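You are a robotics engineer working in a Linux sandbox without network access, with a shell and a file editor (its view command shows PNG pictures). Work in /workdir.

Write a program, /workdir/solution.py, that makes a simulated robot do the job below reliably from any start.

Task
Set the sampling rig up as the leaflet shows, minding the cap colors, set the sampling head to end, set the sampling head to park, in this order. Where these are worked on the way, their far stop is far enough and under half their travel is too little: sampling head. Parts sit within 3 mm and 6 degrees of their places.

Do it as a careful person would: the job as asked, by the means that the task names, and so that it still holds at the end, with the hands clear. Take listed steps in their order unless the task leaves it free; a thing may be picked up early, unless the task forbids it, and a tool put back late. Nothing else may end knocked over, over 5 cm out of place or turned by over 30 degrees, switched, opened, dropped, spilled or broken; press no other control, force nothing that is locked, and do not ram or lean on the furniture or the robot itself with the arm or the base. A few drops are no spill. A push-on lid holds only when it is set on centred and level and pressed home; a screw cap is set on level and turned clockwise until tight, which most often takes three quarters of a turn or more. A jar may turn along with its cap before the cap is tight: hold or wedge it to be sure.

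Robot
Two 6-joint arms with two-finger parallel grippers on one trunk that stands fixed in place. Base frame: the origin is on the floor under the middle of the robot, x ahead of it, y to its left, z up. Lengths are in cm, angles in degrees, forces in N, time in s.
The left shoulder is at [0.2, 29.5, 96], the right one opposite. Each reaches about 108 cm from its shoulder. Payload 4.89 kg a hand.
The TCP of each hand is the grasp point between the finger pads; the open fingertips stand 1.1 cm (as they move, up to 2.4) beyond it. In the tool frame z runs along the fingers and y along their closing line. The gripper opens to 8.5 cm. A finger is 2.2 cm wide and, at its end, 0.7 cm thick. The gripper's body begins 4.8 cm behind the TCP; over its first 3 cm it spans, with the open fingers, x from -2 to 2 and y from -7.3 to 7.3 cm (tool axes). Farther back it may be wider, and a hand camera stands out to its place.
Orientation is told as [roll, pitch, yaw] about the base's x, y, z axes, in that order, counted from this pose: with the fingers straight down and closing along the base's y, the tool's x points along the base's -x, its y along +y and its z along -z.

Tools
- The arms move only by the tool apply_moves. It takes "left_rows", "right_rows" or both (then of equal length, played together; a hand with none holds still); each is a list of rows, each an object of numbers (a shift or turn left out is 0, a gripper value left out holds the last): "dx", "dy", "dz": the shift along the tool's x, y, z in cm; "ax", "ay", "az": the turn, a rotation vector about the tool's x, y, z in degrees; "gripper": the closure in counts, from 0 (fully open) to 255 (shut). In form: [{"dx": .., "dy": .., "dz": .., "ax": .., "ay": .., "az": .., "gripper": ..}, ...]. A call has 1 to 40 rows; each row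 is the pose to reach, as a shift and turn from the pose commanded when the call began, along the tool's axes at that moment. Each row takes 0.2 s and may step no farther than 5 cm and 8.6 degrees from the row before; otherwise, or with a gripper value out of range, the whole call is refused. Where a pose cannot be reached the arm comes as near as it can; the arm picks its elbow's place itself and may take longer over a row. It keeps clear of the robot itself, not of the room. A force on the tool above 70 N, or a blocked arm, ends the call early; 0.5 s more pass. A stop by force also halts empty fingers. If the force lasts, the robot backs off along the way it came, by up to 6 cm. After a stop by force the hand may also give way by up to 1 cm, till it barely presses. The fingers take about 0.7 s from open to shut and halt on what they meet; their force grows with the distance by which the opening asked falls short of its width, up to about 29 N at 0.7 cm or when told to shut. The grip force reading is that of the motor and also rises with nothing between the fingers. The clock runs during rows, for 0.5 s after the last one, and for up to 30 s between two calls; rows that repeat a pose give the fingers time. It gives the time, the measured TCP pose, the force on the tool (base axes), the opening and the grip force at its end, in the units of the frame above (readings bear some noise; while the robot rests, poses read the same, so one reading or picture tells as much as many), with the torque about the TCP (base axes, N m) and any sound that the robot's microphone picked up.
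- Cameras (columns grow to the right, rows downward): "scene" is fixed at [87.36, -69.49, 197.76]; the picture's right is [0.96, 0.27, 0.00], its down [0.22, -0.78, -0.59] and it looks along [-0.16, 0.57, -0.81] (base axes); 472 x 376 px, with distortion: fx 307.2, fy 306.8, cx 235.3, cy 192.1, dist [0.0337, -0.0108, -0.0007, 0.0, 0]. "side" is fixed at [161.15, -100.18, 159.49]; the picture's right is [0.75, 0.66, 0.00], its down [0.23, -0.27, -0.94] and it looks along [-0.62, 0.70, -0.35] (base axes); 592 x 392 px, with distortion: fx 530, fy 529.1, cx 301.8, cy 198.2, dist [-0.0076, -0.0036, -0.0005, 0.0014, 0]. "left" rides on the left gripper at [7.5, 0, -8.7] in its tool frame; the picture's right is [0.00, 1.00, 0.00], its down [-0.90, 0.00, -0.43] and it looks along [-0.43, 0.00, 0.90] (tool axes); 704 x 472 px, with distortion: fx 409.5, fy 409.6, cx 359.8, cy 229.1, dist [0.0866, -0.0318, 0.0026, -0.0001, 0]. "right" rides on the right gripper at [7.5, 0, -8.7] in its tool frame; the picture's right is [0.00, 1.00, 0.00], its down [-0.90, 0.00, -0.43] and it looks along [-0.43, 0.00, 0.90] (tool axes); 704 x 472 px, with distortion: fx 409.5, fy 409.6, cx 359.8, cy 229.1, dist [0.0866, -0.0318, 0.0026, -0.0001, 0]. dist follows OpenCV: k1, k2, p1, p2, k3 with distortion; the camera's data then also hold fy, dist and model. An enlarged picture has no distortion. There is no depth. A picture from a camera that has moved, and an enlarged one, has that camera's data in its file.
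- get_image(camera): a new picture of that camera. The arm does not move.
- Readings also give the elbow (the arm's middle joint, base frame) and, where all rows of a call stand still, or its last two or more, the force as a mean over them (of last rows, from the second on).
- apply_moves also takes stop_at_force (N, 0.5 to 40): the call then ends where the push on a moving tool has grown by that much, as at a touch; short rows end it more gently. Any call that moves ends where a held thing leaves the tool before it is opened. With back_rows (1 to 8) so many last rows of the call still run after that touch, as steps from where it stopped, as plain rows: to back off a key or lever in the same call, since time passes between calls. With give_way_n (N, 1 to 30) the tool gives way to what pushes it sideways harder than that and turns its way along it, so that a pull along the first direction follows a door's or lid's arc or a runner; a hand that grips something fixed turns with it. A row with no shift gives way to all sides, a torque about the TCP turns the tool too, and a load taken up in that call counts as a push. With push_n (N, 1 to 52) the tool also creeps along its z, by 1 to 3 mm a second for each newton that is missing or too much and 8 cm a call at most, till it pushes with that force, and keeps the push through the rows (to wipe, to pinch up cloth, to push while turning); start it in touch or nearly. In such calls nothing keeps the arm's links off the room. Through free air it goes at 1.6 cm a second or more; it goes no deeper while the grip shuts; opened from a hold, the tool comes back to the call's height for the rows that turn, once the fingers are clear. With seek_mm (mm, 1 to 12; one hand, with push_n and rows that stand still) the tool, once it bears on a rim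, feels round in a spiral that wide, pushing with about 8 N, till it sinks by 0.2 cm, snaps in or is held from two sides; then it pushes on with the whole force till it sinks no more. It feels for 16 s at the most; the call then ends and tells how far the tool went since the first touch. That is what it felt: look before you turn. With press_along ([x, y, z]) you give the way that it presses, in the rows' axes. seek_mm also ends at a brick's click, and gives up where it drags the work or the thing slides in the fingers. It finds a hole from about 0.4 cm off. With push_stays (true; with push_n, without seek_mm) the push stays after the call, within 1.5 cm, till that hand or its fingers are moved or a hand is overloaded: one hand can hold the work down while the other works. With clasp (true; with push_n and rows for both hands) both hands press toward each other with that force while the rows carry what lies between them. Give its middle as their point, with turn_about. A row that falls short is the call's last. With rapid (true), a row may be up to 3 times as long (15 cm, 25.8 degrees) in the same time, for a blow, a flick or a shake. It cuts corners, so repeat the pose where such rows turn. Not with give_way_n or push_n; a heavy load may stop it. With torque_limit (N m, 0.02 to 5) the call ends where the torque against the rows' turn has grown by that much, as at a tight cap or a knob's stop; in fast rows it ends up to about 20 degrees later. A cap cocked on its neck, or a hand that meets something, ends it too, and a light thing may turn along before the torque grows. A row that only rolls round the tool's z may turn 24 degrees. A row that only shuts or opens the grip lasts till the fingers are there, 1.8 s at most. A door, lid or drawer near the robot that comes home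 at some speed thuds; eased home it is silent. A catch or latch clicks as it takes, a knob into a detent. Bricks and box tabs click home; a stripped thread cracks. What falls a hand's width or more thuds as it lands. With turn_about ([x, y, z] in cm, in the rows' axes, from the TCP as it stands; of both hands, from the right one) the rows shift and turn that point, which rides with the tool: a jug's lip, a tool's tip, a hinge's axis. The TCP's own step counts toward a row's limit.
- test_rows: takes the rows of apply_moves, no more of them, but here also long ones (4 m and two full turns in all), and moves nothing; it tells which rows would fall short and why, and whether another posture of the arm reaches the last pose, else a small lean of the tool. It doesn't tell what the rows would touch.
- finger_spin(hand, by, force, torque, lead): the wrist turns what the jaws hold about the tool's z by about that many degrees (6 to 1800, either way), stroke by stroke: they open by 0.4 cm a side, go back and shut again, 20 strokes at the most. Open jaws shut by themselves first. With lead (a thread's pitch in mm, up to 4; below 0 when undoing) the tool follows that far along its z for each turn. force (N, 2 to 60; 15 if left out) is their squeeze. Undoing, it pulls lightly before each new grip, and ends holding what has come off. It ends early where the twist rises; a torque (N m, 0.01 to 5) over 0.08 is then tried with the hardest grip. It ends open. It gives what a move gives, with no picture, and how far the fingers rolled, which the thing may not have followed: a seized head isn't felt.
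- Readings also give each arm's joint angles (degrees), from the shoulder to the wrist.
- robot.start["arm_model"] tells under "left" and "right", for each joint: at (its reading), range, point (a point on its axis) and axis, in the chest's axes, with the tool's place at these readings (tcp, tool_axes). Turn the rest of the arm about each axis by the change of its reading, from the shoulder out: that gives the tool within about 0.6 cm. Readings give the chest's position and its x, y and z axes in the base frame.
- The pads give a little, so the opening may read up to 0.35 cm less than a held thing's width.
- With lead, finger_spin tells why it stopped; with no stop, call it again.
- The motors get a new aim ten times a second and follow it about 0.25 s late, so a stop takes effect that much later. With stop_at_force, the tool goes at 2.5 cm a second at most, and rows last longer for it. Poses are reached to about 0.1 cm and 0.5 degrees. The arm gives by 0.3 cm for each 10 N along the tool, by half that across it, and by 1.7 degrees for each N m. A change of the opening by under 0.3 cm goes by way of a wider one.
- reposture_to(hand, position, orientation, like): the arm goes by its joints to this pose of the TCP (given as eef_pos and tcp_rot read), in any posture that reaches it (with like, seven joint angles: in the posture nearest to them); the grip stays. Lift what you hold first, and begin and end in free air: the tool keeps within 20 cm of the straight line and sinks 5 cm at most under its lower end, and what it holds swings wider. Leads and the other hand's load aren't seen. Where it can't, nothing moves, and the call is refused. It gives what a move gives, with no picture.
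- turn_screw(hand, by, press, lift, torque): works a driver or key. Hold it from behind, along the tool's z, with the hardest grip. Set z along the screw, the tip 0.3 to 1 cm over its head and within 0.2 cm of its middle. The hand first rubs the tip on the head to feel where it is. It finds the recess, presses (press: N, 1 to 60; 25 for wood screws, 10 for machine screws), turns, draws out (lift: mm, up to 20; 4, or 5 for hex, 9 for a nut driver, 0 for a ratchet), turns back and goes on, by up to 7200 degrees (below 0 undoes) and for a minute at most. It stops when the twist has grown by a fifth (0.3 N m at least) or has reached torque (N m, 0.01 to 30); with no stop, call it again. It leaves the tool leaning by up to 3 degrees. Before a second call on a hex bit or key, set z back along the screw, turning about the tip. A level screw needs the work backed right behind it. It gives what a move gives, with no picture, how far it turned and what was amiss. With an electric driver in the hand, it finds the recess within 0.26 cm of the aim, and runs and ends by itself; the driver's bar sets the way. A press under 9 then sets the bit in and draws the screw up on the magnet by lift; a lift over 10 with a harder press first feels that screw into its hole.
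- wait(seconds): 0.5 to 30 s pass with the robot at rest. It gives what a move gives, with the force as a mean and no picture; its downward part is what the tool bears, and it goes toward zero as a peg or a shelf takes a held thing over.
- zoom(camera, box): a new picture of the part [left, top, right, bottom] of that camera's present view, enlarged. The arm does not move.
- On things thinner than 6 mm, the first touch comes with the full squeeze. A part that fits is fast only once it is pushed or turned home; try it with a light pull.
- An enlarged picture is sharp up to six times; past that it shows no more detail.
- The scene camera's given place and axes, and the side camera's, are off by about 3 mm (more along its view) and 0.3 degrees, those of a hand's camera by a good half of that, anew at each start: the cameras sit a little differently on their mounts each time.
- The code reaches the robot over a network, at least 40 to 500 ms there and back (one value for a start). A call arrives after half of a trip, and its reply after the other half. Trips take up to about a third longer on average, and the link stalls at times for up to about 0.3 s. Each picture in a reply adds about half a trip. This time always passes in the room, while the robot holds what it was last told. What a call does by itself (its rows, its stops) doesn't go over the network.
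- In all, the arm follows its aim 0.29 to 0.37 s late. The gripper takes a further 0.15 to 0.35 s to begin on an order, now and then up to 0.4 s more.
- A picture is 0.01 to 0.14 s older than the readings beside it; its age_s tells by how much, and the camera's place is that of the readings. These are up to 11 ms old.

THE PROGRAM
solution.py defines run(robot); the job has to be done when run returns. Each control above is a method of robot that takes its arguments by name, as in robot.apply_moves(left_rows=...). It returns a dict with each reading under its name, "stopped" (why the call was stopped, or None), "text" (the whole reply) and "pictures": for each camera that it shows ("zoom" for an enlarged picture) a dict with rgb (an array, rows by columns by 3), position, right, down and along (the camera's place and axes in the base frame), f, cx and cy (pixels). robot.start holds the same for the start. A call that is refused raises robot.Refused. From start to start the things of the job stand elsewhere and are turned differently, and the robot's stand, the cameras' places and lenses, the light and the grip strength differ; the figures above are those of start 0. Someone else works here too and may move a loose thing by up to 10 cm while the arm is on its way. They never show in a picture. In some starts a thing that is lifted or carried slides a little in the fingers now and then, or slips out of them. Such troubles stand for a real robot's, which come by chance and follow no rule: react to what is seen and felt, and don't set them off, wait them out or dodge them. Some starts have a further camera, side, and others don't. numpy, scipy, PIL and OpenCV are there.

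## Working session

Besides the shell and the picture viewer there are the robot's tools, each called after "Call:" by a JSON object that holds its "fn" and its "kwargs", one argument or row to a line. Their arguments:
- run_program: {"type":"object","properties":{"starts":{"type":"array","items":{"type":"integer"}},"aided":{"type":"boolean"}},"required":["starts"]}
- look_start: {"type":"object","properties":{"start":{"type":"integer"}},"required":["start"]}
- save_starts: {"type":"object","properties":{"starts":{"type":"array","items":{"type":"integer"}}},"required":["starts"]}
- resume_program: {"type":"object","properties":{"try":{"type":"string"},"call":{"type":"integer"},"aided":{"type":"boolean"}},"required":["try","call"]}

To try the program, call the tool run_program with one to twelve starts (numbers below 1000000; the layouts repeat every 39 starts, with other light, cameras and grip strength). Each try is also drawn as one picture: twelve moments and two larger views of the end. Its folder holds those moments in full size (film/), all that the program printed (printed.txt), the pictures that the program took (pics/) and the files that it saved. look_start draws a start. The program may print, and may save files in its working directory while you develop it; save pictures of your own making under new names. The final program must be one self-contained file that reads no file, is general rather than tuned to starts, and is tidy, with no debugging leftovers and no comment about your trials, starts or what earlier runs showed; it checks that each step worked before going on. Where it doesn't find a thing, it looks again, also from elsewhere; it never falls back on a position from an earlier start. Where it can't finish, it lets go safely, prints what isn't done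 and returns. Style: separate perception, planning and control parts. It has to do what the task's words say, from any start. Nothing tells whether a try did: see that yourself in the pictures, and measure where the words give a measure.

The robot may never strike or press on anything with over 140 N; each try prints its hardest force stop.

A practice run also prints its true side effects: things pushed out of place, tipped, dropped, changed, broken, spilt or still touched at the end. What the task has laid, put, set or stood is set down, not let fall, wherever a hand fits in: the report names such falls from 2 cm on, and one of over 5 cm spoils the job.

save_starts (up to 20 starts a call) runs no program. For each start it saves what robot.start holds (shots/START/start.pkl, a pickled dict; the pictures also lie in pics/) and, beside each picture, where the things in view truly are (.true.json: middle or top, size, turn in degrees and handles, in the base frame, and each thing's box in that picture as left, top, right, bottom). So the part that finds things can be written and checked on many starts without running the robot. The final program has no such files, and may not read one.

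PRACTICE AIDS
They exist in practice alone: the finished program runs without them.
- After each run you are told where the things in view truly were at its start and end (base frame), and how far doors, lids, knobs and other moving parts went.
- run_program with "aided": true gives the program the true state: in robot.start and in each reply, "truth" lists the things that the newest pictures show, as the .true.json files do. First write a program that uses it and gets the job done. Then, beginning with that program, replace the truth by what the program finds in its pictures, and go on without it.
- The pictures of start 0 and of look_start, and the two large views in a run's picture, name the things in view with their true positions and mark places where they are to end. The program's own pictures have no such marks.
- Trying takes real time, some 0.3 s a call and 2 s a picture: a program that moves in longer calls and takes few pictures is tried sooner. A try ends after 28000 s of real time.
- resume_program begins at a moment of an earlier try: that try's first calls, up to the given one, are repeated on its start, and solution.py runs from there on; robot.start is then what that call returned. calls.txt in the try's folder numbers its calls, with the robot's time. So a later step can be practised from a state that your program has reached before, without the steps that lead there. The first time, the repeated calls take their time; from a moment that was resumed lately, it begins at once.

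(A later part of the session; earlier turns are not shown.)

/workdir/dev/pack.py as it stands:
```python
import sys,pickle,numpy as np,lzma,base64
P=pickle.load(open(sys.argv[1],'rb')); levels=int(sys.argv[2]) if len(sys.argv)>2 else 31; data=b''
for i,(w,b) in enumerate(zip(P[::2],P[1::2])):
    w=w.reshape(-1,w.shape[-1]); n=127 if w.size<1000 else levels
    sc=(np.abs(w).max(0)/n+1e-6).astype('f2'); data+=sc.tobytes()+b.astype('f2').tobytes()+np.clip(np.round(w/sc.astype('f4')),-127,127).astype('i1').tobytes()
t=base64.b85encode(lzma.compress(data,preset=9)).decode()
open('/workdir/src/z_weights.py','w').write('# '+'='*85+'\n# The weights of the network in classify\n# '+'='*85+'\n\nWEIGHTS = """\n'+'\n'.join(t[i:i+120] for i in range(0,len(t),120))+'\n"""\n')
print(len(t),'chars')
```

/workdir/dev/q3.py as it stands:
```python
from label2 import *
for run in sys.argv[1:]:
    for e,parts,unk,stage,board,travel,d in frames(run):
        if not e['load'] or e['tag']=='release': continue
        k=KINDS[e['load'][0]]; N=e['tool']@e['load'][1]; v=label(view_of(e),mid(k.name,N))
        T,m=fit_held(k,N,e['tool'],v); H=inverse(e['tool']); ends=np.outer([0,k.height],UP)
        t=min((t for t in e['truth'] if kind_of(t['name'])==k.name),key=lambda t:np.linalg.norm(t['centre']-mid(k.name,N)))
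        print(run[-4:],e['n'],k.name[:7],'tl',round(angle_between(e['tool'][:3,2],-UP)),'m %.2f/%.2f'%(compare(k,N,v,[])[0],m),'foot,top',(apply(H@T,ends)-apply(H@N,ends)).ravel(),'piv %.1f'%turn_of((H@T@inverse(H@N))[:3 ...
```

```bash
cd /workdir; python3 dev/pack.py data/net3.pkl; python3 dev/q3.py 016_start4 016_start8 015_start18 | cut -c1-170
```

```text
72635 chars
art4 77 block tl 15 m 0.91/0.91 foot,top [-0.03 -0.02 -0.06  0.03 -0.02 -0.05] piv -1.3 true [ 0.05  0.11 -0.05] 0
art4 103 orange  tl 0 m 0.88/0.89 foot,top [-0.03  0.   -0.07  0.08 -0.01 -0.07] piv -1.4 true [-0.04 -0.05  0.02] 0
art4 252 block tl 0 m 0.89/0.89 foot,top [-0.04 -0.04  0.05  0.03 -0.04  0.05] piv -1.5 true [ 0.    0.02 -0.07] 0
art4 275 green v tl 75 m 0.70/0.80 foot,top [-0.14 -0.09  0.62 -0.17 -0.1   0.5 ] piv 1.5 true [-0.02 -0.02 -0.07] 0
art4 295 blue vi tl 0 m 0.76/0.81 foot,top [-0.17 -0.05  0.26 -0.15 -0.06  0.26] piv -0.3 true [-0.09  0.04 -0.05] 1
art4 314 red via tl 0 m 0.84/0.88 foot,top [-0.24  0.02  0.32 -0.3   0.01  0.32] piv 0.8 true [-0.09 -0.    0.03] 1
art4 332 white v tl 0 m 0.75/0.84 foot,top [-1.31 -0.02  1.34 -0.94 -0.02  1.35] piv -4.5 true [-0.    0.03 -0.04] 1
art4 350 yellow  tl 0 m 0.84/0.86 foot,top [-0.27  0.01  0.5  -0.4  -0.    0.5 ] piv 1.6 true [ 0.06  0.05 -0.06] 0
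art8 66 block tl 0 m 0.86/0.88 foot,top [0.05 0.02 0.08 0.09 0.02 0.08] piv -0.9 true [-0.01 -0.02 -0.03] 0
art8 89 blue vi tl 75 m 0.58/0.58 foot,top [-0.01 -0.05  0.07 -0.02 -0.04  0.13] piv 0.7 true [-0.1   0.04 -0.  ] 1
art8 115 blue vi tl 0 m 0.76/0.80 foot,top [-0.01  0.12  0.19 -0.07  0.1   0.2 ] piv 0.8 true [ 0.03  0.03 -0.07] 1
art8 135 red via tl 0 m 0.86/0.89 foot,top [-0.1   0.05  0.23 -0.06  0.04  0.23] piv -0.4 true [-0.1   0.   -0.01] 1
art8 154 white v tl 0 m 0.73/0.81 foot,top [-1.14  0.03  0.66 -0.43  0.02  0.72] piv -8.7 true [-0.06  0.06  0.03] 1
art8 174 green v tl 0 m 0.82/0.82 foot,top [ 0.02 -0.04  0.01 -0.01 -0.04  0.01] piv 0.4 true [-0.02  0.04 -0.15] 0
rt18 10 block tl 15 m 0.83/0.89 foot,top [-0.06 -0.2   0.02 -0.02 -0.2   0.04] piv -0.9 true [-0.   -0.03 -0.01] 0
rt18 15 block tl 15 m 0.82/0.87 foot,top [-0.07 -0.2   0.03 -0.02 -0.2   0.04] piv -1.3 true [ 0.02 -0.03  0.01] 0
rt18 20 block tl 15 m 0.82/0.88 foot,top [-0.1  -0.16  0.14 -0.08 -0.15  0.15] piv -0.6 true [ 0.   -0.06 -0.03] 0
rt18 25 block tl 15 m 0.82/0.88 foot,top [-0.18 -0.2  -0.02 -0.   -0.2   0.04] piv -4.1 true [-0.03 -0.03 -0.07] 4
rt18 30 block tl 15 m 0.86/0.91 foot,top [-0.01 -0.23  0.13 -0.09 -0.23  0.11] piv 1.9 true [-0.04  0.04  0.03] 3
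rt18 51 blue vi tl 15 m 0.64/0.80 foot,top [-0.91 -0.06 -1.05  0.51 -0.06 -0.39] piv -19.0 true [-0.05 -0.06 -0.07] 0
rt18 56 blue vi tl 15 m 0.65/0.81 foot,top [-0.87 -0.04 -1.06  0.54 -0.04 -0.4 ] piv -19.0 true [ 0.04 -0.01 -0.05] 0
rt18 61 blue vi tl 15 m 0.64/0.81 foot,top [-0.56 -0.1  -1.45  0.81 -0.11 -0.83] piv -18.4 true [ 0.06  0.01 -0.06] 0
rt18 66 blue vi tl 15 m 0.65/0.80 foot,top [-0.91 -0.07 -0.96  0.49 -0.07 -0.31] piv -18.9 true [-0.02 -0.01 -0.06] 0
rt18 71 blue vi tl 15 m 0.64/0.79 foot,top [-0.56 -0.15 -1.51  0.81 -0.16 -0.89] piv -18.5 true [-0.01  0.   -0.03] 0
rt18 87 yellow  tl 0 m 0.80/0.86 foot,top [-0.1  -0.03  0.44 -0.17 -0.04  0.44] piv 0.9 true [ 0.01 -0.11  0.01] 0
rt18 92 yellow  tl 0 m 0.81/0.83 foot,top [-0.08 -0.04  0.27 -0.09 -0.04  0.27] piv 0.1 true [ 0.06 -0.03 -0.03] 0
rt18 107 cream c tl 0 m 0.85/0.87 foot,top [-0.05 -0.03 -0.04  0.11 -0.04 -0.03] piv -2.2 true [-0.02  0.    0.04] 1
rt18 112 cream c tl 0 m 0.86/0.87 foot,top [-0.03 -0.05 -0.04  0.07 -0.03 -0.04] piv -1.4 true [-0.1  -0.04  0.06] 0
rt18 117 cream c tl 0 m 0.86/0.87 foot,top [ 0.   -0.03 -0.06  0.1  -0.   -0.06] piv -1.4 true [-0.08 -0.07  0.07] 0
rt18 122 cream c tl 0 m 0.84/0.87 foot,top [-0.07 -0.05 -0.03  0.11 -0.05 -0.03] piv -2.5 true [-0.04 -0.03  0.03] 1
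rt18 127 cream c tl 0 m 0.87/0.87 foot,top [ 0.04 -0.05 -0.1   0.13 -0.03 -0.1 ] piv -1.2 true [-0.05 -0.01 -0.04] 0
rt18 142 orange  tl 0 m 0.82/0.85 foot,top [-0.13 -0.07  0.04 -0.01 -0.06  0.04] piv -1.6 true [ 0.   -0.1  -0.06] 0
rt18 147 orange  tl 0 m 0.62/0.81 foot,top [-0.28 -0.03 -0.1   0.54 -0.01 -0.02] piv -11.3 true [ 0.14  0.02 -0.13] 9
rt18 165 rinse v tl 0 m 0.74/0.86 foot,top [-0.31 -0.2   0.87 -0.3  -0.17  0.87] piv -0.2 true [-0.04 -0.04  0.6 ] 0
rt18 170 rinse v tl 0 m 0.72/0.86 foot,top [-0.51 -0.14  0.85 -0.26 -0.15  0.86] piv -2.4 true [ 0.04 -0.03  0.56] 1
rt18 175 rinse v tl 0 m 0.72/0.86 foot,top [-0.34 -0.2   0.84 -0.27 -0.18  0.84] piv -0.6 true [-0.08 -0.1   0.6 ] 0
rt18 180 rinse v tl 0 m 0.73/0.86 foot,top [-0.54 -0.14  0.87 -0.25 -0.13  0.88] piv -2.7 true [ 0.01 -0.04  0.57] 0
rt18 185 rinse v tl 0 m 0.73/0.86 foot,top [-0.32 -0.15  0.83 -0.24 -0.12  0.83] piv -0.7 true [ 0.03 -0.06  0.59] 0
rt18 212 rinse v tl 15 m 0.85/0.88 foot,top [-0.11 -0.1   0.1  -0.06 -0.07  0.12] piv -0.5 true [-0.06  0.08  0.02] 0
rt18 217 rinse v tl 15 m 0.86/0.88 foot,top [-0.12 -0.11  0.05 -0.06 -0.08  0.07] piv -0.6 true [-0.04 -0.04 -0.05] 0
rt18 237 syringe tl 30 m 0.61/0.70 foot,top [-0.63 -0.19  0.92 -0.57 -0.16  0.95] piv -0.3 true [0.05 0.02 0.01] 1
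rt18 242 syringe tl 30 m 0.60/0.71 foot,top [-0.87 -0.22  1.3  -0.77 -0.19  1.37] piv -0.5 true [-0.05 -0.05  0.18] 1
rt18 247 syringe tl 31 m 0.60/0.68 foot,top [-0.26 -0.19  0.2  -0.11 -0.19  0.29] piv -0.8 true [-0.04  0.    0.14] 1
rt18 252 syringe tl 31 m 0.60/0.71 foot,top [-0.38 -0.23  1.4  -0.75 -0.2   1.19] piv 1.9 true [0.07 0.06 0.17] 1
rt18 257 syringe tl 30 m 0.58/0.70 foot,top [-0.86 -0.23  1.2  -0.73 -0.2   1.28] piv -0.7 true [-0.03  0.05  0.11] 0
```

```bash
cd /workdir; ls; wc -l src/*.py dev/*.py; ls runs | tail -20; df -h /workdir | tail -1
```

```text
data
dev
pics
runs
shots
solution.py
src
start0
v
   170 src/a_geometry.py
   210 src/b_shapes.py
   136 src/c_views.py
   225 src/d_rig.py
   270 src/e_parts.py
   191 src/f_routes.py
   405 src/g_moves.py
   202 src/h_arm.py
   255 src/i_scout.py
   179 src/j_handler.py
   121 src/k_job.py
   612 src/z_weights.py
    10 dev/build.py
   144 dev/collect.py
    13 dev/data.py
     4 dev/ed.py
    49 dev/fitstage.py
    61 dev/gt.py
    55 dev/label.py
    67 dev/label2.py
    53 dev/lg.py
    45 dev/lib0.py
   830 dev/old_solution.py
    13 dev/ov.py
    36 dev/p1.py
     9 dev/p2.py
    12 dev/p3.py
     7 dev/p4.py
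     8 dev/pack.py
    29 dev/plot.py
    20 dev/prep.py
    12 dev/q1.py
     8 dev/q2.py
     8 dev/q3.py
    22 dev/rect.py
    16 dev/show.py
   111 dev/spy.py
    15 dev/t1.py
    14 dev/t2.py
    20 dev/t3.py
    17 dev/t4.py
    27 dev/t5.py
    11 dev/t6.py
    20 dev/t7.py
    11 dev/t8.py
    17 dev/t9.py
    27 dev/tilted.py
   166 dev/train.py
    23 dev/x1.py
    42 dev/x2.py
    17 dev/xlib.py
  5045 total
011_start76
011_start77
012_start0
013_start0
014_start0
014_start16
014_start29
014_start3
015_start0
015_start16
015_start18
015_start29
015_start3
015_start38
016_start0
016_start1
016_start2
016_start22
016_start4
016_start8
/dev/vda        252G  9.3G   72G  12% /
```

```bash
cd /workdir; cat src/a_geometry.py src/b_shapes.py
```

```text
import base64
import itertools
import lzma
from collections import Counter
from dataclasses import dataclass, field
from functools import cache, cached_property, reduce

import cv2
import numpy as np
from scipy import ndimage
from scipy.spatial.transform import Rotation, Slerp

# =====================================================================================
# Geometry (cm, degrees; a pose is a 4 x 4 matrix)
# =====================================================================================

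UP = np.array([0.0, 0.0, 1.0])
TOOL_DOWN = np.diag([-1.0, 1.0, -1.0])
OTHER = {"left": "right", "right": "left"}


def unit(v):
    v = np.asarray(v, float)
    return v / np.maximum(np.linalg.norm(v, axis=-1, keepdims=True), 1e-12)


def dot(a, b):
    return np.einsum("...i,...i", a, b)


def turn(rotvec):
    return Rotation.from_rotvec(np.array(rotvec, float), degrees=True).as_matrix()


def turn_of(R):
    return Rotation.from_matrix(np.array(R, float)).as_rotvec(degrees=True)


def heading(azimuth):
    a = np.radians(azimuth)
    return np.stack([np.cos(a), np.sin(a), 0 * a], axis=-1)


def azimuth_of(v):
    return np.degrees(np.arctan2(v[..., 1], v[..., 0]))


def angle_between(a, b):
    return np.degrees(np.arccos(np.clip(dot(unit(a), unit(b)), -1, 1)))


def pose(p=(0, 0, 0), R=None):
    p, R = np.asarray(p, float), np.eye(3) if R is None else np.asarray(R, float)
    T = np.zeros(np.broadcast_shapes(p.shape[:-1], R.shape[:-2]) + (4, 4))
    T[..., :3, :3], T[..., :3, 3], T[..., 3, 3] = R, p, 1.0
    return T


def inverse(T):
    Rt = np.swapaxes(T[..., :3, :3], -1, -2)
    return pose(-(Rt @ T[..., :3, 3:])[..., 0], Rt)


def apply(T, points):
    """Points (n, 3) or one point, carried by a pose or by each of many poses."""
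    points = np.asarray(points, float)
    if points.ndim == 1:
        return T[..., :3, :3] @ points + T[..., :3, 3]
    return points @ np.swapaxes(T[..., :3, :3], -1, -2) + T[..., None, :3, 3]


def shifted(T, by):
    return pose(T[..., :3, 3] + by, T[..., :3, :3])


def nudged(T, step):
    """The pose shifted by step[:3] and turned by step[3:], both in its own axes."""
    return T @ pose(step[:3], turn(step[3:]))


def frame_along(p, z, x_hint=(1.0, 0.0, 0.0)):
    z = unit(z)
    y = np.cross(z, x_hint)
    y = unit(y if np.linalg.norm(y) > 1e-3 else np.cross(z, [0.0, 1.0, 0.0]))
    return pose(p, np.stack([np.cross(y, z), y, z], axis=-1))


def signed_angle(a, b, axis):
    return np.degrees(np.arctan2(dot(np.cross(a, b), axis), dot(a, b) - dot(a, axis) * dot(b, axis)))


def wrap(angle, middle=0.0):
    return (angle - middle + 180.0) % 360.0 - 180.0 + middle


class Kinematics:
    """Closed-form kinematics of one arm, in the elbow and wrist posture that it starts in."""

    def __init__(self, start, side):
        model = start["arm_model"][side]
        joints = [i for i, (low, high) in enumerate(model["range"]) if high > low]
        chest = pose(start["chest position"], np.array(start["chest axes"], float).T)
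        points = apply(chest, np.array(model["point"], float)[joints])
        axes = unit(np.array(model["axis"], float)[joints] @ chest[:3, :3].T)
        tool = chest @ pose(model["tcp"], np.array(model["tool_axes"], float).T)
        self.joints = joints
        self.at = np.array(model["at"], float)[joints]
        self.range = np.array(model["range"], float)[joints]
        self.base = np.array([points[0, 0], points[0, 1], points[1, 2]])
        self.hand = dot(tool[:3, 3] - points[4], tool[:3, 2])
        wrist = tool[:3, 3] - self.hand * tool[:3, 2]
        across = np.cross(UP, unit(np.cross(axes[1], UP)))
        across *= np.sign(dot(np.cross(across, UP), wrist - self.base))
        self.offset = dot(wrist - self.base, across)
        self.link_offsets = dot(points[1:4] - self.base, across)
        flat = points[1:4] - np.outer(self.link_offsets, across)
        self.upper, self.fore = np.linalg.norm(np.diff(flat, axis=0), axis=1)
        stub = np.cross(tool[:3, 2], across)
        self.stub = dot(wrist - flat[2], unit(stub))
        self.signs = np.sign([axes[0, 2], *dot(axes[1:4], across), dot(axes[4], stub), dot(axes[5], tool[:3, 2])])
        self.zero = self._solve(tool)[0]

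    def _solve(self, T):
        z = T[..., :3, 2]
        wrist = T[..., :3, 3] - self.hand * z
        d = wrist - self.base
        pan = azimuth_of(d) - np.degrees(np.arcsin(np.clip(self.offset / np.hypot(d[..., 0], d[..., 1]), -1, 1)))
        out, across = heading(pan), heading(pan + 90)
        stub = unit(np.cross(z, across))
        knuckle = wrist - self.stub * stub
        r, h = dot(knuckle - self.base, out), knuckle[..., 2] - self.base[2]
        span = np.hypot(r, h)
        bend = np.arccos(np.clip((span**2 - self.upper**2 - self.fore**2) / (2 * self.upper * self.fore), -1, 1))
        lift = np.arctan2(r, h) - np.arctan2(self.fore * np.sin(bend), self.upper + self.fore * np.cos(bend))
        pitch = signed_angle(UP, stub, across) - np.degrees(lift + bend)
        raw = np.stack([pan, np.degrees(lift), np.degrees(bend), pitch,
                        signed_angle(across, z, stub), signed_angle(stub, T[..., :3, 0], z)], axis=-1)
        elbow = self.base + self.upper * (np.sin(lift)[..., None] * out + np.cos(lift)[..., None] * UP)
        forearm_end = knuckle - (self.offset - self.link_offsets[2]) * across
        chain = np.stack([self.base + self.link_offsets[0] * across, elbow + self.link_offsets[0] * across,
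                          elbow + self.link_offsets[2] * across, forearm_end, knuckle, wrist,
                          T[..., :3, 3] - 14.0 * z], axis=-2)
        return raw, chain, np.minimum(self.upper + self.fore - span - 0.7, np.hypot(d[..., 0], d[..., 1]) - 24)

    def solve(self, T):
        """Joint angles, points along the links, and the room left to the arm's limits (< 0: out of reach)."""
        raw, chain, spare = self._solve(T)
        q = wrap(self.at + self.signs * (raw - self.zero), self.range.mean(axis=1))
        to_limit = np.minimum(q - self.range[:, 0], self.range[:, 1] - q)
        to_limit[..., 2] = self.range[2, 1] - q[..., 2]
        to_singular = 90 - np.abs(np.abs(raw[..., 4]) - 90)
        room = np.minimum(spare, np.minimum(to_limit.min(axis=-1) - 4, to_singular - 17) / 4)
        return q, chain, room

    def forward(self, q):
        pan, lift, bend, pitch, swing, roll = np.moveaxis(self.zero + self.signs * (np.asarray(q) - self.at), -1, 0)
        out, across = heading(pan), heading(pan + 90)

        def slope(angle):
            return np.sin(np.radians(angle))[..., None] * out + np.cos(np.radians(angle))[..., None] * UP

        def swung(v, axis, angle):
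            return np.cos(np.radians(angle))[..., None] * v + np.sin(np.radians(angle))[..., None] * np.cross(axis, v)

        stub = slope(lift + bend + pitch)
        z = swung(across, stub, swing)
        x = swung(stub, z, roll)
        p = (self.base + self.offset * across + self.upper * slope(lift) + self.fore * slope(lift + bend)
             + self.stub * stub + self.hand * z)
        return pose(p, np.stack([x, np.cross(z, x), z], axis=-1))
from a_geometry import *  # build: drop

# =====================================================================================
# Shapes of the hand, the rig and the parts
# =====================================================================================


@dataclass
class Solid:
    """A box or an upright cylinder, with its half sizes, about the origin of pose T."""
    name: str
    T: np.ndarray
    half: np.ndarray
    round: bool = False

    def carried(self, T, name=None):
        return Solid(name or self.name, T @ self.T, self.half, self.round)

    def distance(self, points):
        """How far points are from the surface (< 0 inside)."""
        x, y, z = np.tensordot(self.T[:3, :3].T, points - self.T[:3, 3], (1, -1))
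        if self.round:
            over = np.sqrt(x * x + y * y) - self.half[0], np.abs(z) - self.half[2]
        else:
            over = np.abs(x) - self.half[0], np.abs(y) - self.half[1], np.abs(z) - self.half[2]
        return np.sqrt(sum(np.maximum(d, 0) ** 2 for d in over)) + np.minimum(reduce(np.maximum, over), 0)

    def entry(self, eye, rays):
        """How far each ray from the eye goes before it enters the solid; infinity where it misses."""
        start, rays = (eye - self.T[:3, 3]) @ self.T[:3, :3], rays @ self.T[:3, :3] + 1e-12
        near, far = (-start - np.sign(rays) * self.half) / rays, (-start + np.sign(rays) * self.half) / rays
        enter, leave = near.max(axis=-1), far.min(axis=-1)
        if self.round:
            a, b = dot(rays[..., :2], rays[..., :2]), rays[..., :2] @ start[:2]
            square = b * b - a * (start[:2] @ start[:2] - self.half[0] ** 2)
            root = np.sqrt(np.maximum(square, 0))
            enter = np.where(square > 0, np.maximum(near[..., 2], (-b - root) / a), np.inf)
            leave = np.minimum(far[..., 2], (-b + root) / a)
        return np.where((enter < leave) & (leave > 0), enter, np.inf)

    def corners(self):
        """Points whose convex hull is the solid."""
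        if self.round:
            return apply(self.T, np.vstack([circle(self.half[0], z) for z in (-self.half[2], self.half[2])]))
        return apply(self.T, np.array(list(itertools.product(*zip(-self.half, self.half)))))


def circle(radius, z, centre=(0.0, 0.0), count=32):
    return heading(np.arange(count) * 360.0 / count) * radius + [centre[0], centre[1], z]


def box(name, x, y, z):
    spans = np.array([x, y, z], float)
    return Solid(name, pose(spans.mean(axis=1)), np.ptp(spans, axis=1) / 2)


def cylinder(name, radius, z, centre=(0.0, 0.0)):
    return Solid(name, pose([*centre, np.mean(z)]), np.array([radius, radius, np.ptp(z) / 2]), True)


# --- The hand, in tool axes ---

FULL_GAP, PAD_HALF = 8.5, 1.1
CAMERA_MOUNT = pose([7.5, 0.0, -8.73], turn([0, -25.45, 0]) @ turn([0, 0, 90]))


def fingertip(gap):
    """How far the fingertips stand beyond the TCP at this opening."""
    return np.sqrt(5.75**2 - (gap / 2 - 0.57) ** 2) - 3.3


def beads(start, end, radius, spacing):
    count = int(np.ceil(np.linalg.norm(np.subtract(end, start)) / spacing)) + 1
    return np.column_stack([np.linspace(start, end, count), np.full(count, radius)])


def lattice(x, y, z, radius=0.0):
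    return np.array([(*p, radius) for p in itertools.product(x, y, z)])


def finger_balls(gap):
    """Both fingers with their links, as rows of x, y, z, radius."""
    h, tip = gap / 2, fingertip(gap)
    crank = np.radians(46 * (1 - gap / FULL_GAP))
    knuckle = (3.06 + 3.15 * np.cos(crank) + 0.61 * np.sin(crank), -8.35 + 3.15 * np.sin(crank) - 0.61 * np.cos(crank))
    one = np.vstack(
        [lattice(np.linspace(-PAD_HALF, PAD_HALF, 5), [h, h + 0.72], tip - np.array([0, 0.6, 1.2, 2.0, 2.9, 3.75])),
         lattice([-0.8, 0, 0.8], [h + 1.4], tip - np.array([0.6, 1.3, 2.1, 2.9, 3.6])),
         lattice([-0.8, 0, 0.8], [h + 0.9, h + 1.8], [tip - 4.4], 0.65)]
        + [beads((x, h + 2.75, tip - 5.0), (x, *knuckle), 0.68, 0.9) for x in (-0.5, 0.5)]
        + [beads((x, h + 0.9, tip - 5.2), (x, 1.3, -7.7), 0.65, 1.0) for x in (-1.35, 1.35)])
    return np.vstack([one, one * [1, -1, 1, 1]])


def pad_balls(gap):
    return lattice(np.linspace(-PAD_HALF, PAD_HALF, 3), [-gap / 2, gap / 2], fingertip(gap) - np.array([0, 0.9, 1.8, 2.8]))


HAND_BODY = np.vstack([
    beads((0, -0.8, -6.7), (0, 0.8, -6.7), 2.0, 0.8), beads((0, -2.6, -8.5), (0, 2.6, -8.5), 2.0, 1.3),
    np.column_stack([circle(3.0, -10.7, count=12), np.full(12, 0.9)]), beads((0, 0, -12.3), (0, 0, -19), 4.0, 2.3),
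    lattice([-4.9, -3.7], [-1.0, 1.0], [-8.9, -10.3, -11.7], 0.9),
    beads((3.7, 0, -12.5), (7, 0, -11), 0.8, 1.2), lattice([8.15], [-0.5, 0.5], [-10.1], 2.2)])
LINK_RADII = (7.0, 6.5, 5.8, 5.5, 5.5, 3.9)


def link_balls(chain):
    """Balls along the arm's links, for the chains of Kinematics.solve."""
    out = []
    for k, (radius, count) in enumerate(zip(LINK_RADII, (8, 3, 9, 4, 4, 3))):
        share = np.linspace(0.15 if k == 0 else 0, 1.3 if k in (3, 4) else 1, count)[:, None]
        centres = chain[..., k, None, :] * (1 - share) + chain[..., k + 1, None, :] * share
        out.append(np.concatenate([centres, np.full(centres.shape[:-1] + (1,), radius)], axis=-1))
    return np.concatenate(out, axis=-2)


ROBOT_SOLIDS = [cylinder("robot", 4, (70, 150), (-3, 0)), box("robot", (-12, 8), (-14, 14), (148, 170)),
                box("robot", (-12, 17), (-54, 54), (60, 81))]

# --- The stage: origin in the middle of the plate's top, x toward the gantry, y toward PARK ---

BENCH_HEIGHT, PLATE_HEIGHT = 90.7, 1.4
BLOCK_SEAT = (-4.0, -11.8)
CUP_SEATS = {"wash": (-4.0, 5.0), "waste": (-4.0, 0.2)}
LABELS = {"park": (3.5, 16.2), "end": (3.5, -16.2)}
RING_RADIUS, RING_HEIGHT, STOP_HEIGHT = 2.05, 0.92, 0.88
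RINGS = [cylinder("ring", RING_RADIUS, (0, RING_HEIGHT), seat) for seat in CUP_SEATS.values()]
STOPS = [solid.carried(pose([*BLOCK_SEAT, 0], turn([0, 0, half_turn])))
         for half_turn in (0, 180)
         for solid in (box("stop", (2.07, 2.75), (5.2, 6.8), (0, STOP_HEIGHT)),
                       box("stop", (2.07, 2.75), (-6.8, -5.2), (0, STOP_HEIGHT)),
                       box("stop", (-1.2, 1.2), (7.57, 8.25), (0, STOP_HEIGHT)))]
LABEL_HALF = (1.0, 2.5)
PLATE = box("plate", (-10, 10), (-23, 23), (-PLATE_HEIGHT, 0))
GANTRY = [box("gantry", (6.6, 9.1), (-22.5, 22.5), (13.6, 16.2))] + [
    solid for s in (-1, 1) for solid in (box("gantry", (7, 9.1), (20.4 * s, 22.6 * s), (0, 16.2)),
                                         box("gantry", (5.2, 10), (19.8 * s, 23 * s), (0, 0.7)))]

# --- The head: origin in the middle of its top, axes as the stage's ---

HEAD_PARK, HEAD_TRAVEL, HEAD_HEIGHT = 16.2, 32.4, 16.05
HEAD_BODY = box("head", (-5.45, 5.0), (-4.7, 4.7), (-3.0, 0))
KNOB = cylinder("knob", 1.0, (1.35, 3.65), (8.0, 0))
HEAD_SOLIDS = [HEAD_BODY, box("head", (5.0, 10.5), (-2.9, 2.9), (-2.6, 0.6)), KNOB]
POCKETS = ((1.25, 2.8), (1.25, -2.8))
POCKET_DEPTH = 2.45
SYRINGE_HOLE = (-4.0, 0.0)

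# --- The parts board: origin under its middle on the bench, y toward the stage ---

BOARD = box("board", (-10, 10), (-11.5, 11.5), (0, 0.6))
SLEEVE = cylinder("sleeve", 1.1, (0.6, 10.6), (6.6, -8.8))
BOARD_RACKS = [box("rack", (-3.05, 0), (-6.6, 10.8), (0.6, 1.9)), box("rack", (4.45, 8.7), (1.25, 10.7), (0.6, 1.9)),
               cylinder("rack", 1.95, (0.6, 1.2), (6.6, -2.4)), cylinder("rack", 1.95, (0.6, 1.2), (-6.6, -8.9))]
BENCH = box("bench", (-15, 90), (-24, 125), (-30, 0))
WORK_TOP = box("work top", (-12.8, 17.3), (-21, 58), (-1, 20))
APPARATUS = [box("apparatus", (22, 90), (5, 125), (0, 14)), box("apparatus", (27, 90), (55, 125), (0, 120))]
PLUG = box("plug", (12.8, 15), (-15, -10.5), (0, 0.65))

# --- The leaflet: origin in the middle of its foot, x up the page, y to its left, z out of it ---

LEAFLET_BY_BOARD = pose([-6.8, 83.2, 0], turn([0, -60, 0]))
LEAFLET_SOLIDS = [box("leaflet", (0, 30.6), (-21.2, 21.2), (-0.6, 0)),
                  box("leaflet", (0, 26), (-21.2, 21.2), (-12, 0))]


# --- The parts: origin in the middle of the foot, z up ---


@dataclass
class Kind:
    """grip_heights: where the pads may end, best first.

    sections: the part's convex pieces and its openings (flat discs), each named by its class in the label maps.
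    """
    name: str
    height: float
    width: float
    grip_heights: tuple
    sections: list

    @property
    def middle(self):
        return self.height / 2 * UP


CAP_COLOURS = ("red", "yellow", "green", "blue", "white")
WELL_PITCH, WELL_DEPTH = 2.9, 2.0
WELLS = [(0.0, WELL_PITCH * k) for k in (2, 1, 0, -1, -2)]
HUB_HEIGHT = 9.8
KINDS = {kind.name: kind for kind in (
    [Kind(f"{colour} vial", 4.7, 1.5, (2.45, 3.0, 1.4),
          [cylinder(f"{colour} cap", 0.74, (3.6, 4.7)), cylinder("vial body", 0.72, (0.04, 3.6))])
     for colour in CAP_COLOURS]
    + [Kind(f"{colour} cup", 4.2, 3.2, (1.5, 2.3, 0.7),
            [cylinder(f"{colour} cup", 1.6, (0.08, 4.2)), cylinder("mouth", 1.29, (4.2, 4.21))])
       for colour in ("cream", "orange")]
    + [Kind("rinse vial", 6.2, 2.8, (3.1, 4.1, 1.8),
            [cylinder("black cap", 1.38, (4.9, 6.2)), cylinder("rinse body", 1.36, (0.05, 4.9))]),
       Kind("block", 2.6, 4.0, (0.6, 1.1, 1.6),
            [box("block", (-2, 2), (-7.5, 7.5), (0, 2.6))] + [cylinder("well", 0.9, (2.6, 2.61), well) for well in WELLS]),
       Kind("syringe", 12.7, 2.2, (10.15,),
            [cylinder("hub", 1.1, (HUB_HEIGHT, 11.4)), cylinder("plunger", 0.58, (12.4, 12.7)),
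             cylinder("barrel", 0.5, (3.9, HUB_HEIGHT)), cylinder("needle", 0.1, (0, 3.9))])])}
UNSURVEYED = Kind("whatever stands on and around the board", 0, 0, (), [
    box("parts", (-15, 20), (-24, 14), (0, 7)), box("parts", (-15, -9), (14, 45), (0, 6.5)), cylinder("parts", 1.2, (0, 14), (6.6, -8.8))])
KNOB_KIND, KNOB_FOOT = Kind("knob", 2.3, 2.2, (0.2, 0.8), []), pose([8.0, 0, 1.35])
CLASSES = (["nothing"] + [f"{colour} cap" for colour in CAP_COLOURS]
           + ["vial body", "black cap", "rinse body", "cream cup", "orange cup", "mouth", "block", "well",
              "hub", "plunger", "barrel", "needle", "plug"])
```

```bash
cd /workdir; cat src/c_views.py src/d_rig.py
```

```text
from b_shapes import *  # build: drop

# =====================================================================================
# Perception: pictures, and fitting solids to their outlines
# =====================================================================================


class View:
    """An undistorted picture with the pose of its camera (x right, y down, z along)."""

    def __init__(self, picture, camera, gap=FULL_GAP):
        self.camera = camera
        self.f, self.centre = float(picture["f"]), np.array([picture["cx"], picture["cy"]], float) - 0.5
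        self.rgb = np.ascontiguousarray(picture["rgb"])
        if np.any(picture.get("dist", 0)):
            def matrix(fx, fy):
                return np.array([[fx, 0, self.centre[0]], [0, fy, self.centre[1]], [0, 0, 1]])
            dist, lens = np.array(picture["dist"], float), matrix(self.f, picture.get("fy", self.f))
            self.f *= max(1.0, 1.0 + dist[0] + dist[1])
            maps = cv2.initUndistortRectifyMap(lens, dist, None, matrix(self.f, self.f), self.rgb.shape[1::-1], cv2.CV_32FC1)
            self.rgb = cv2.remap(self.rgb, *maps, cv2.INTER_CUBIC, borderMode=cv2.BORDER_REPLICATE)
        axes = np.stack([picture["right"], picture["down"], picture["along"]], axis=1)
        self.reported = pose(picture["position"], Rotation.from_matrix(axes).as_matrix())
        self.T = self.reported
        self.size = np.array(self.rgb.shape[1::-1])
        self.gap = gap

    @property
    def eye(self):
        return self.T[:3, 3]

    def project(self, points, T=None):
        T = self.T if T is None else T
        local = (np.asarray(points, float) - T[:3, 3]) @ T[:3, :3]
        return self.centre + self.f * local[..., :2] / np.maximum(local[..., 2:], 0.5)

    def rays(self, uv):
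        xy = (np.asarray(uv, float) - self.centre) / self.f
        return unit(np.concatenate([xy, np.ones_like(xy[..., :1])], axis=-1) @ self.T[:3, :3].T)

    def scale_at(self, point):
        """Pixels to the cm."""
        return self.f / max(dot(point - self.eye, self.T[:3, 2]), 0.5)

    def inside(self, uv, margin=2):
        return np.all((uv >= margin) & (uv <= self.size - 1 - margin), axis=-1)

    @cached_property
    def fingers(self):
        """The pixels that the hand's own fingers cover."""
        mask = np.zeros(self.rgb.shape[:2], np.uint8)
        balls = finger_balls(self.gap)
        balls = balls[balls[:, 2] > -6.5]
        surface = (balls[:, None, :3] + balls[:, None, 3:] * np.vstack([np.eye(3), -np.eye(3)])).reshape(2, -1, 3)
        for finger in self.project(apply(self.reported @ inverse(CAMERA_MOUNT), surface)):
            cv2.fillConvexPoly(mask, cv2.convexHull(np.round(finger).astype(np.int32)), 1)
        return mask > 0

    def rectified(self, T, x, y):
        """The picture laid on the plane z = 0 of pose T, on the grid x (rows) by y (columns), and where it is seen."""
        grid = np.stack(np.broadcast_arrays(x[:, None], y[None, :], 0.0), axis=-1)
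        uv = self.project(grid @ T[:3, :3].T + T[:3, 3]).astype(np.float32)
        return cv2.remap(self.rgb, uv[..., 0], uv[..., 1], cv2.INTER_LINEAR), self.inside(uv)


def sample(image, uv):
    uv = np.asarray(uv, float)
    return ndimage.map_coordinates(image, [uv[..., 1], uv[..., 0]], order=1, mode="nearest")


def pick(image, uv):
    column, row = np.moveaxis(np.clip(np.round(uv), 0, np.array(image.shape[1::-1]) - 1).astype(int), -1, 0)
    return image[row, column]


def outline(view, corners, T, spacing=2.5):
    """Points (in the solid's own axes) along the outline of a convex solid, and their outward normals in the picture."""
    uv = view.project(apply(T, corners))
    order = cv2.convexHull(uv.astype(np.float32), clockwise=False, returnPoints=False)[:, 0]
    order = np.append(order, order[0])
    steps = np.diff(uv[order], axis=0)
    run = np.concatenate([[0.0], np.cumsum(np.linalg.norm(steps, axis=1))])
    at = (np.arange(np.clip(int(run[-1] / spacing), 8, 160)) + 0.5)
    at *= run[-1] / len(at)
    side = np.clip(np.searchsorted(run, at) - 1, 0, len(steps) - 1)
    share = ((at - run[side]) / np.maximum(np.diff(run)[side], 1e-9))[:, None]
    points = corners[order[side]] * (1 - share) + corners[order[side + 1]] * share
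    return points, unit(steps[side][:, ::-1] * [1, -1])


def find_edges(image, uv, normals, reach):
    """Where the image falls most steeply going outward: the offset (pixels) and the height of that step."""
    along = np.arange(-np.ceil(reach) - 2, np.ceil(reach) + 2.1, 0.5)
    profile = sample(image, uv[:, None] + along[:, None] * normals[:, None])
    fall = -ndimage.gaussian_filter1d(profile, 1.6, axis=1, order=1)
    nearness = np.exp(-0.5 * (along / (1.5 * reach)) ** 2)
    best = 4 + np.argmax((fall * nearness)[:, 4:-4], axis=1)
    rows = np.arange(len(uv))
    before, peak, after = (fall[rows, best + k] for k in (-1, 0, 1))
    fraction = np.clip(0.5 * (before - after) / np.minimum(before - 2 * peak + after, -1e-9), -1, 1)
    return along[best] + 0.5 * fraction, profile[rows, best - 4] - profile[rows, best + 4]


@dataclass
class Marks:
    """Outline points of a solid, with the lines in one picture on which they were found."""
    view: View
    points: np.ndarray
    normals: np.ndarray
    found: np.ndarray
    sought: int

    def misfit(self, T, camera=None):
        return dot(self.view.project(apply(T, self.points), camera) - self.found, self.normals)


def mark_edges(view, image, points, normals, T, reach, least_step):
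    uv = view.project(apply(T, points))
    offset, step = find_edges(image, uv, normals, reach)
    seen = view.inside(uv, reach + 2)
    keep = seen & (step > least_step)
    return Marks(view, points[keep], normals[keep], (uv + offset[:, None] * normals)[keep], int(seen.sum()))


def robust_solve(misfit, count, prior, width=1.0):
    """Least squares that sets outliers aside. prior(x) gives further residuals that are always believed."""
    x = np.zeros(count)
    for _ in range(6):
        r, p = misfit(x), prior(x)
        columns = [x + 1e-3 * e for e in np.eye(count)]
        J = np.stack([misfit(c) - r for c in columns], axis=1) / 1e-3
        P = np.stack([prior(c) - p for c in columns], axis=1) / 1e-3
        w = 1 / (1 + (r / width) ** 2)
        information = J.T @ (w[:, None] * J) + P.T @ P + 1e-6 * np.eye(count)
        x = x - np.linalg.solve(information, J.T @ (w * r) + P.T @ p)
    return x, information
from c_views import *  # build: drop

# =====================================================================================
# Perception: the stage, its head, the parts board and the leaflet
# =====================================================================================

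MAP_STEP = 0.25
MAP_X, MAP_Y = np.arange(10, 115, MAP_STEP), np.arange(-95, 115, MAP_STEP)


def tints(rgb):
    """How red, green and blue each pixel is, whatever its brightness."""
    r, g, b = np.moveaxis(rgb.astype(np.float32), -1, 0)
    total = r + g + b + 30
    return (r - np.maximum(g, b)) / total, (g - np.maximum(r, b)) / total, (b - r) / total


def on_map(layer, points):
    return sample(layer, (points[..., 1::-1] - [MAP_Y[0], MAP_X[0]]) / MAP_STEP)


def map_peaks(layer, count, apart, least):
    peaks = np.argwhere((layer == ndimage.maximum_filter(layer, int(apart / MAP_STEP))) & (layer > least))
    peaks = peaks[np.argsort(-layer[tuple(peaks.T)])[:count]]
    return np.column_stack([MAP_X[peaks[:, 0]], MAP_Y[peaks[:, 1]], np.zeros(len(peaks))])


def level_step(T, step):
    """The pose shifted by step[:3] and turned about the vertical by step[3]."""
    return nudged(T, [*step[:3], 0, 0, step[3]])


def stage_features():
    """The corners of each dark thing on the white plate. The stops are bevelled toward the block."""
    labels = [np.array([(x + a * LABEL_HALF[0], y + b * LABEL_HALF[1], 0) for a in (-1, 1) for b in (-1, 1)])
              for x, y in LABELS.values()]
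    stops = []
    for stop in STOPS:
        corners = stop.corners()
        thin = int(np.argmin(stop.half[:2]))
        outward = np.eye(3)[thin] * np.sign(stop.T[thin, 3] - BLOCK_SEAT[thin])
        bevelled = (dot(corners - stop.T[:3, 3], outward) < 0) & (corners[:, 2] > 0.1)
        stops.append(np.vstack([corners[~bevelled], corners[bevelled] + 0.25 * outward, corners[bevelled] - 0.25 * UP]))
    return labels + [ring.corners() for ring in RINGS] + stops


def stage_maps(views):
    """Plan views of the bench: the best evidence from any picture for red, green, dark marks and bare white."""
    maps = np.zeros((4, len(MAP_X), len(MAP_Y)), np.float32)
    for view in views:
        plan, seen = view.rectified(pose((BENCH_HEIGHT + PLATE_HEIGHT) * UP), MAP_X, MAP_Y)
        red, green, blue = tints(cv2.GaussianBlur(plan, (0, 0), 2.0))
        light = plan.min(axis=-1).astype(np.float32)
        ground = cv2.morphologyEx(light, cv2.MORPH_CLOSE, np.ones((9, 9)))
        white = np.clip(ground / np.percentile(light[seen], 97) * 3 - 1.2, 0, 1) if seen.any() else 0 * light
        dark = 1 - light / (ground + 1)
        bare = white * np.clip(1 - 5 * cv2.blur(dark, (5, 5)), 0, 1) * np.clip(2 - np.abs(blue) / 0.06, 0, 1)
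        maps = np.maximum(maps, seen * np.clip([red / 0.2, green / 0.08, 1.6 * dark * white, bare], 0, 1.5))
    return maps


def find_stage(views):
    """The stage's pose, guessed from its labels, rings and stops and then fitted; None if it is not seen."""
    red, green, dark, bare = stage_maps(views)
    marks = np.vstack([circle(1.85, 0, seat, 12) for seat in CUP_SEATS.values()] + [[s.T[:3, 3]] * 3 for s in STOPS])
    blank = np.vstack([lattice([-0.2, 6.5], np.arange(-20, 21, 4.0), [0]), lattice([-4], [-16, -12, -8, 10, 14, 18], [0])])
    turns = turn(np.arange(0, 360, 1.0)[:, None] * UP)
    guesses = []
    for label, layer in (("end", red), ("park", green)):
        for spot in map_peaks(cv2.GaussianBlur(layer, (0, 0), 3.0), 40, 3.0, 0.3):
            T = pose(spot - turns @ [*LABELS[label], 0] + (BENCH_HEIGHT + PLATE_HEIGHT) * UP, turns)
            score = 2 * on_map(dark, apply(T, marks)).mean(axis=-1) + 2 * on_map(bare, apply(T, blank[:, :3])).mean(axis=-1)
            for name, tint in (("end", red), ("park", green)):
                spots = apply(T, np.array([[*LABELS[name], 0]]) + np.outer([-1.6, 0, 1.6, -4.5, 4.5], [0, 1, 0]))
                values = np.minimum(on_map(tint, spots), 1)
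                score += values[:, :3].mean(axis=-1) - 0.5 * values[:, 3:].mean(axis=-1)
            guesses.append((score.max(), T[np.argmax(score)]))
    fits = [fit_stage(views, T, (1.0, 0.6, 0.35)) for _, T in sorted(guesses, key=lambda g: -g[0])[:3]]
    best = max(fits, key=lambda fit: fit.features, default=None)
    return best.T if best and best.features >= 6 else None


@dataclass
class StageFit:
    T: np.ndarray
    features: int
    mounts: dict


def fit_stage(views, T, reaches, mounts=None):
    """Fits the stage to the edges of its features. With mounts, the hand cameras' mounting errors are fitted too."""
    features, sides = stage_features(), list(mounts or {})
    images = [-view.rgb.min(axis=-1).astype(np.float32) / np.percentile(view.rgb, 90) for view in views]
    errors = np.array([mounts[side] for side in sides]).reshape(-1, 6)

    def cameras(change):
        offsets = {side: nudged(np.eye(4), error) for side, error in zip(sides, errors + change.reshape(-1, 6))}
        return {id(view): view.reported @ offsets[view.camera] if view.camera in offsets else view.T for view in views}

    def misfit(x):
        moved, placed = level_step(T, x), cameras(x[5:])
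        return np.concatenate([m.misfit(moved, placed[id(m.view)]) for m in marks]) + x[4]

    def prior(x):
        height = T[2, 3] + x[2] - BENCH_HEIGHT - PLATE_HEIGHT
        return np.concatenate([x[:5] * [0.5, 0.5, 0.5, 0.5, 10], [5 * height], 20 * (errors.ravel() + x[5:])])

    for reach in reaches:
        marks = []
        for view, image in zip(views, images):
            for corners in features:
                if view.inside(view.project(apply(T, corners)), 6).all():
                    pixels = max(2.0, reach * view.scale_at(apply(T, corners[0])))
                    found = mark_edges(view, image, *outline(view, corners, T, 3.0), T, pixels, 0.2)
                    if len(found.points) > 0.6 * found.sought:
                        marks.append(found)
        if not marks:
            return StageFit(T, 0, mounts)
        x, _ = robust_solve(misfit, 5 + errors.size, prior, max(0.7, 2 * reach))
        placed = cameras(x[5:])
        for view in views:
            view.T = placed[id(view)]
        T, errors = level_step(T, x), errors + x[5:].reshape(-1, 6)
    matched = sum(np.sum(np.abs(m.misfit(T)) < 1.0) > 0.6 * m.sought for m in marks)
    return StageFit(T, int(matched), dict(zip(sides, errors)))


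def find_board(views, stage):
    """The pose of the blue parts board; None if it is not seen."""
    total, count = np.zeros((2, len(MAP_X), len(MAP_Y)), np.float32)
    for view in views:
        plan, seen = view.rectified(pose((BENCH_HEIGHT + 0.6) * UP), MAP_X, MAP_Y)
        total += seen * np.clip(tints(plan)[2] / 0.1, -1, 1)
        count += seen
    blue = cv2.GaussianBlur(total / np.maximum(count, 1), (0, 0), 2.0)
    rim = [outline_of_box(BOARD.half[:2] + grow) for grow in (-1.0, 1.0)]
    guesses = []
    for spot in map_peaks(cv2.blur(blue, (72, 72)), 6, 12.0, 0.1):
        shifts = lattice(*[np.arange(-6, 6.1, 0.5)] * 2, [BENCH_HEIGHT])[:, :3]
        T = pose(spot + shifts[:, None], turn(np.arange(0, 180, 2.0)[:, None] * UP)).reshape(-1, 4, 4)
        score = on_map(blue, apply(T, rim[0])).mean(axis=-1) - on_map(blue, apply(T, rim[1])).mean(axis=-1)
        guesses.append((score.max(), T[np.argmax(score)]))
    score, T = max(guesses, key=lambda g: g[0], default=(0, None))
    if score < 0.7:
        return None
    if apply(inverse(T), stage[:3, 3])[1] < 0:
        T = level_step(T, [0, 0, 0, 180])
    return fit_board(views, shifted(T, (stage[2, 3] - PLATE_HEIGHT - T[2, 3]) * UP), (0.9, 0.5, 0.3))


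def outline_of_box(half, count=8):
    along = np.linspace(-0.9, 0.9, count)
    return np.array([(*(np.array(p) * half), 0) for s in (-1, 1) for t in along for p in ((s, t), (t, s))])


def fit_board(views, T, reaches):
    images = [tints(view.rgb)[2] for view in views]
    for reach in reaches:
        marks = [mark_edges(view, image, *outline(view, BOARD.corners(), T, 4.0), T,
                            max(2.0, reach * view.scale_at(T[:3, 3])), 0.12) for view, image in zip(views, images)]
        x, _ = robust_solve(lambda x: np.concatenate([m.misfit(level_step(T, [*x[:2], 0, x[2]])) for m in marks]),
                            3, lambda x: x)
        T = level_step(T, [*x[:2], 0, x[2]])
    return T


def fit_head(views, stage):
    """How far the head is from PARK, by its red knob; None if the knob is not seen."""
    images = [np.clip(tints(view.rgb)[0] / 0.25, 0, 1) for view in views]

    def head(travel):
        return stage @ pose([0, HEAD_PARK, HEAD_HEIGHT]) @ pose(np.multiply.outer(travel, [0, -1, 0]))

    travels = np.arange(-1, HEAD_TRAVEL + 1, 0.1)
    probes = apply(head(travels), circle(0.7, 3.2, KNOB.T[:2, 3], 8))
    redness = sum((sample(image, view.project(probes)) * view.inside(view.project(probes))).mean(axis=1)
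                  for view, image in zip(views, images))
    travel = travels[np.argmax(ndimage.gaussian_filter1d(redness, 3))]
    for reach in (0.5, 0.25):
        marks = [mark_edges(view, image, *outline(view, KNOB.corners(), head(travel)), head(travel),
                            reach * view.scale_at(head(travel)[:3, 3]), 0.4) for view, image in zip(views, images)]
        if sum(len(m.points) for m in marks) < max(0.5 * sum(m.sought for m in marks), 20):
            return None
        travel += robust_solve(lambda x: np.concatenate([m.misfit(head(travel + x[0])) + x[1] for m in marks]),
                               2, lambda x: x)[0][0]
    return travel


@dataclass
class Panel:
    """A leaflet panel in which a row of red arrows leads coloured things to their places, PARK side first.

    pitch: from one arrow to the next (down, right); rise: from an arrowhead up to its thing's colour.
    """
    middle: tuple
    pitch: tuple
    rise: float
    colours: dict


VIAL_PANEL = Panel((19.0, -5.0, 0.0), (0.21, 1.17), 2.7, {
    "red": (0.09, -0.05, -0.04), "yellow": (0.07, 0.02, -0.09), "green": (-0.04, 0.05, -0.01),
    "blue": (-0.05, -0.03, 0.08), "white": (0.0, 0.0, 0.0)})
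CUP_PANEL = Panel((19.0, -14.5, 0.0), (0.36, 2.12), 1.8, {"cream": (0.04, 0.02, -0.06), "orange": (0.2, -0.04, -0.16)})


def read_panel(view, leaflet, panel):
    """The colours of a panel's things from left to right; None if they cannot be made out."""
    step, names = 0.04, list(panel.colours)
    page, _ = view.rectified(leaflet, panel.middle[0] - np.arange(-7, 6, step), panel.middle[1] - np.arange(-7, 7, step))
    page = page / np.percentile(page.reshape(-1, 3), 85, axis=0).astype(np.float32)
    red = cv2.GaussianBlur(page[..., 0] - 3 * page[..., 1] + 2 * page[..., 1:].min(axis=-1), (0, 0), 0.12 / step)
    red -= cv2.blur(red, (int(1.1 / step), 1))
    matches = []
    for size, slant in itertools.product(np.arange(0.82, 1.19, 0.03), (-0.06, 0, 0.06)):
        offsets = np.outer(np.arange(len(names)), np.add(panel.pitch, [slant, 0])) * size / step
        arrows = np.min([np.roll(red, -np.round(offset).astype(int), axis=(0, 1)) for offset in offsets], axis=0)
        first = np.unravel_index(np.argmax(arrows), arrows.shape)
        matches.append((arrows.max(), first + offsets - [size * panel.rise / step, 0]))
    strength, things = max(matches, key=lambda match: match[0])
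    ink = cv2.blur(page * np.maximum(1 - page.min(axis=-1, keepdims=True), 0) ** 3, (int(0.4 / step),) * 2)
    shades = pick(ink, things[:, ::-1])
    shades = shades / (shades.sum(axis=1, keepdims=True) + 1e-9) - 1 / 3
    likest = np.linalg.norm(shades[:, None] - np.array(list(panel.colours.values())), axis=-1).argmin(axis=1)
    return [names[k] for k in likest] if strength > 0.1 and len(set(likest)) == len(names) else None
```

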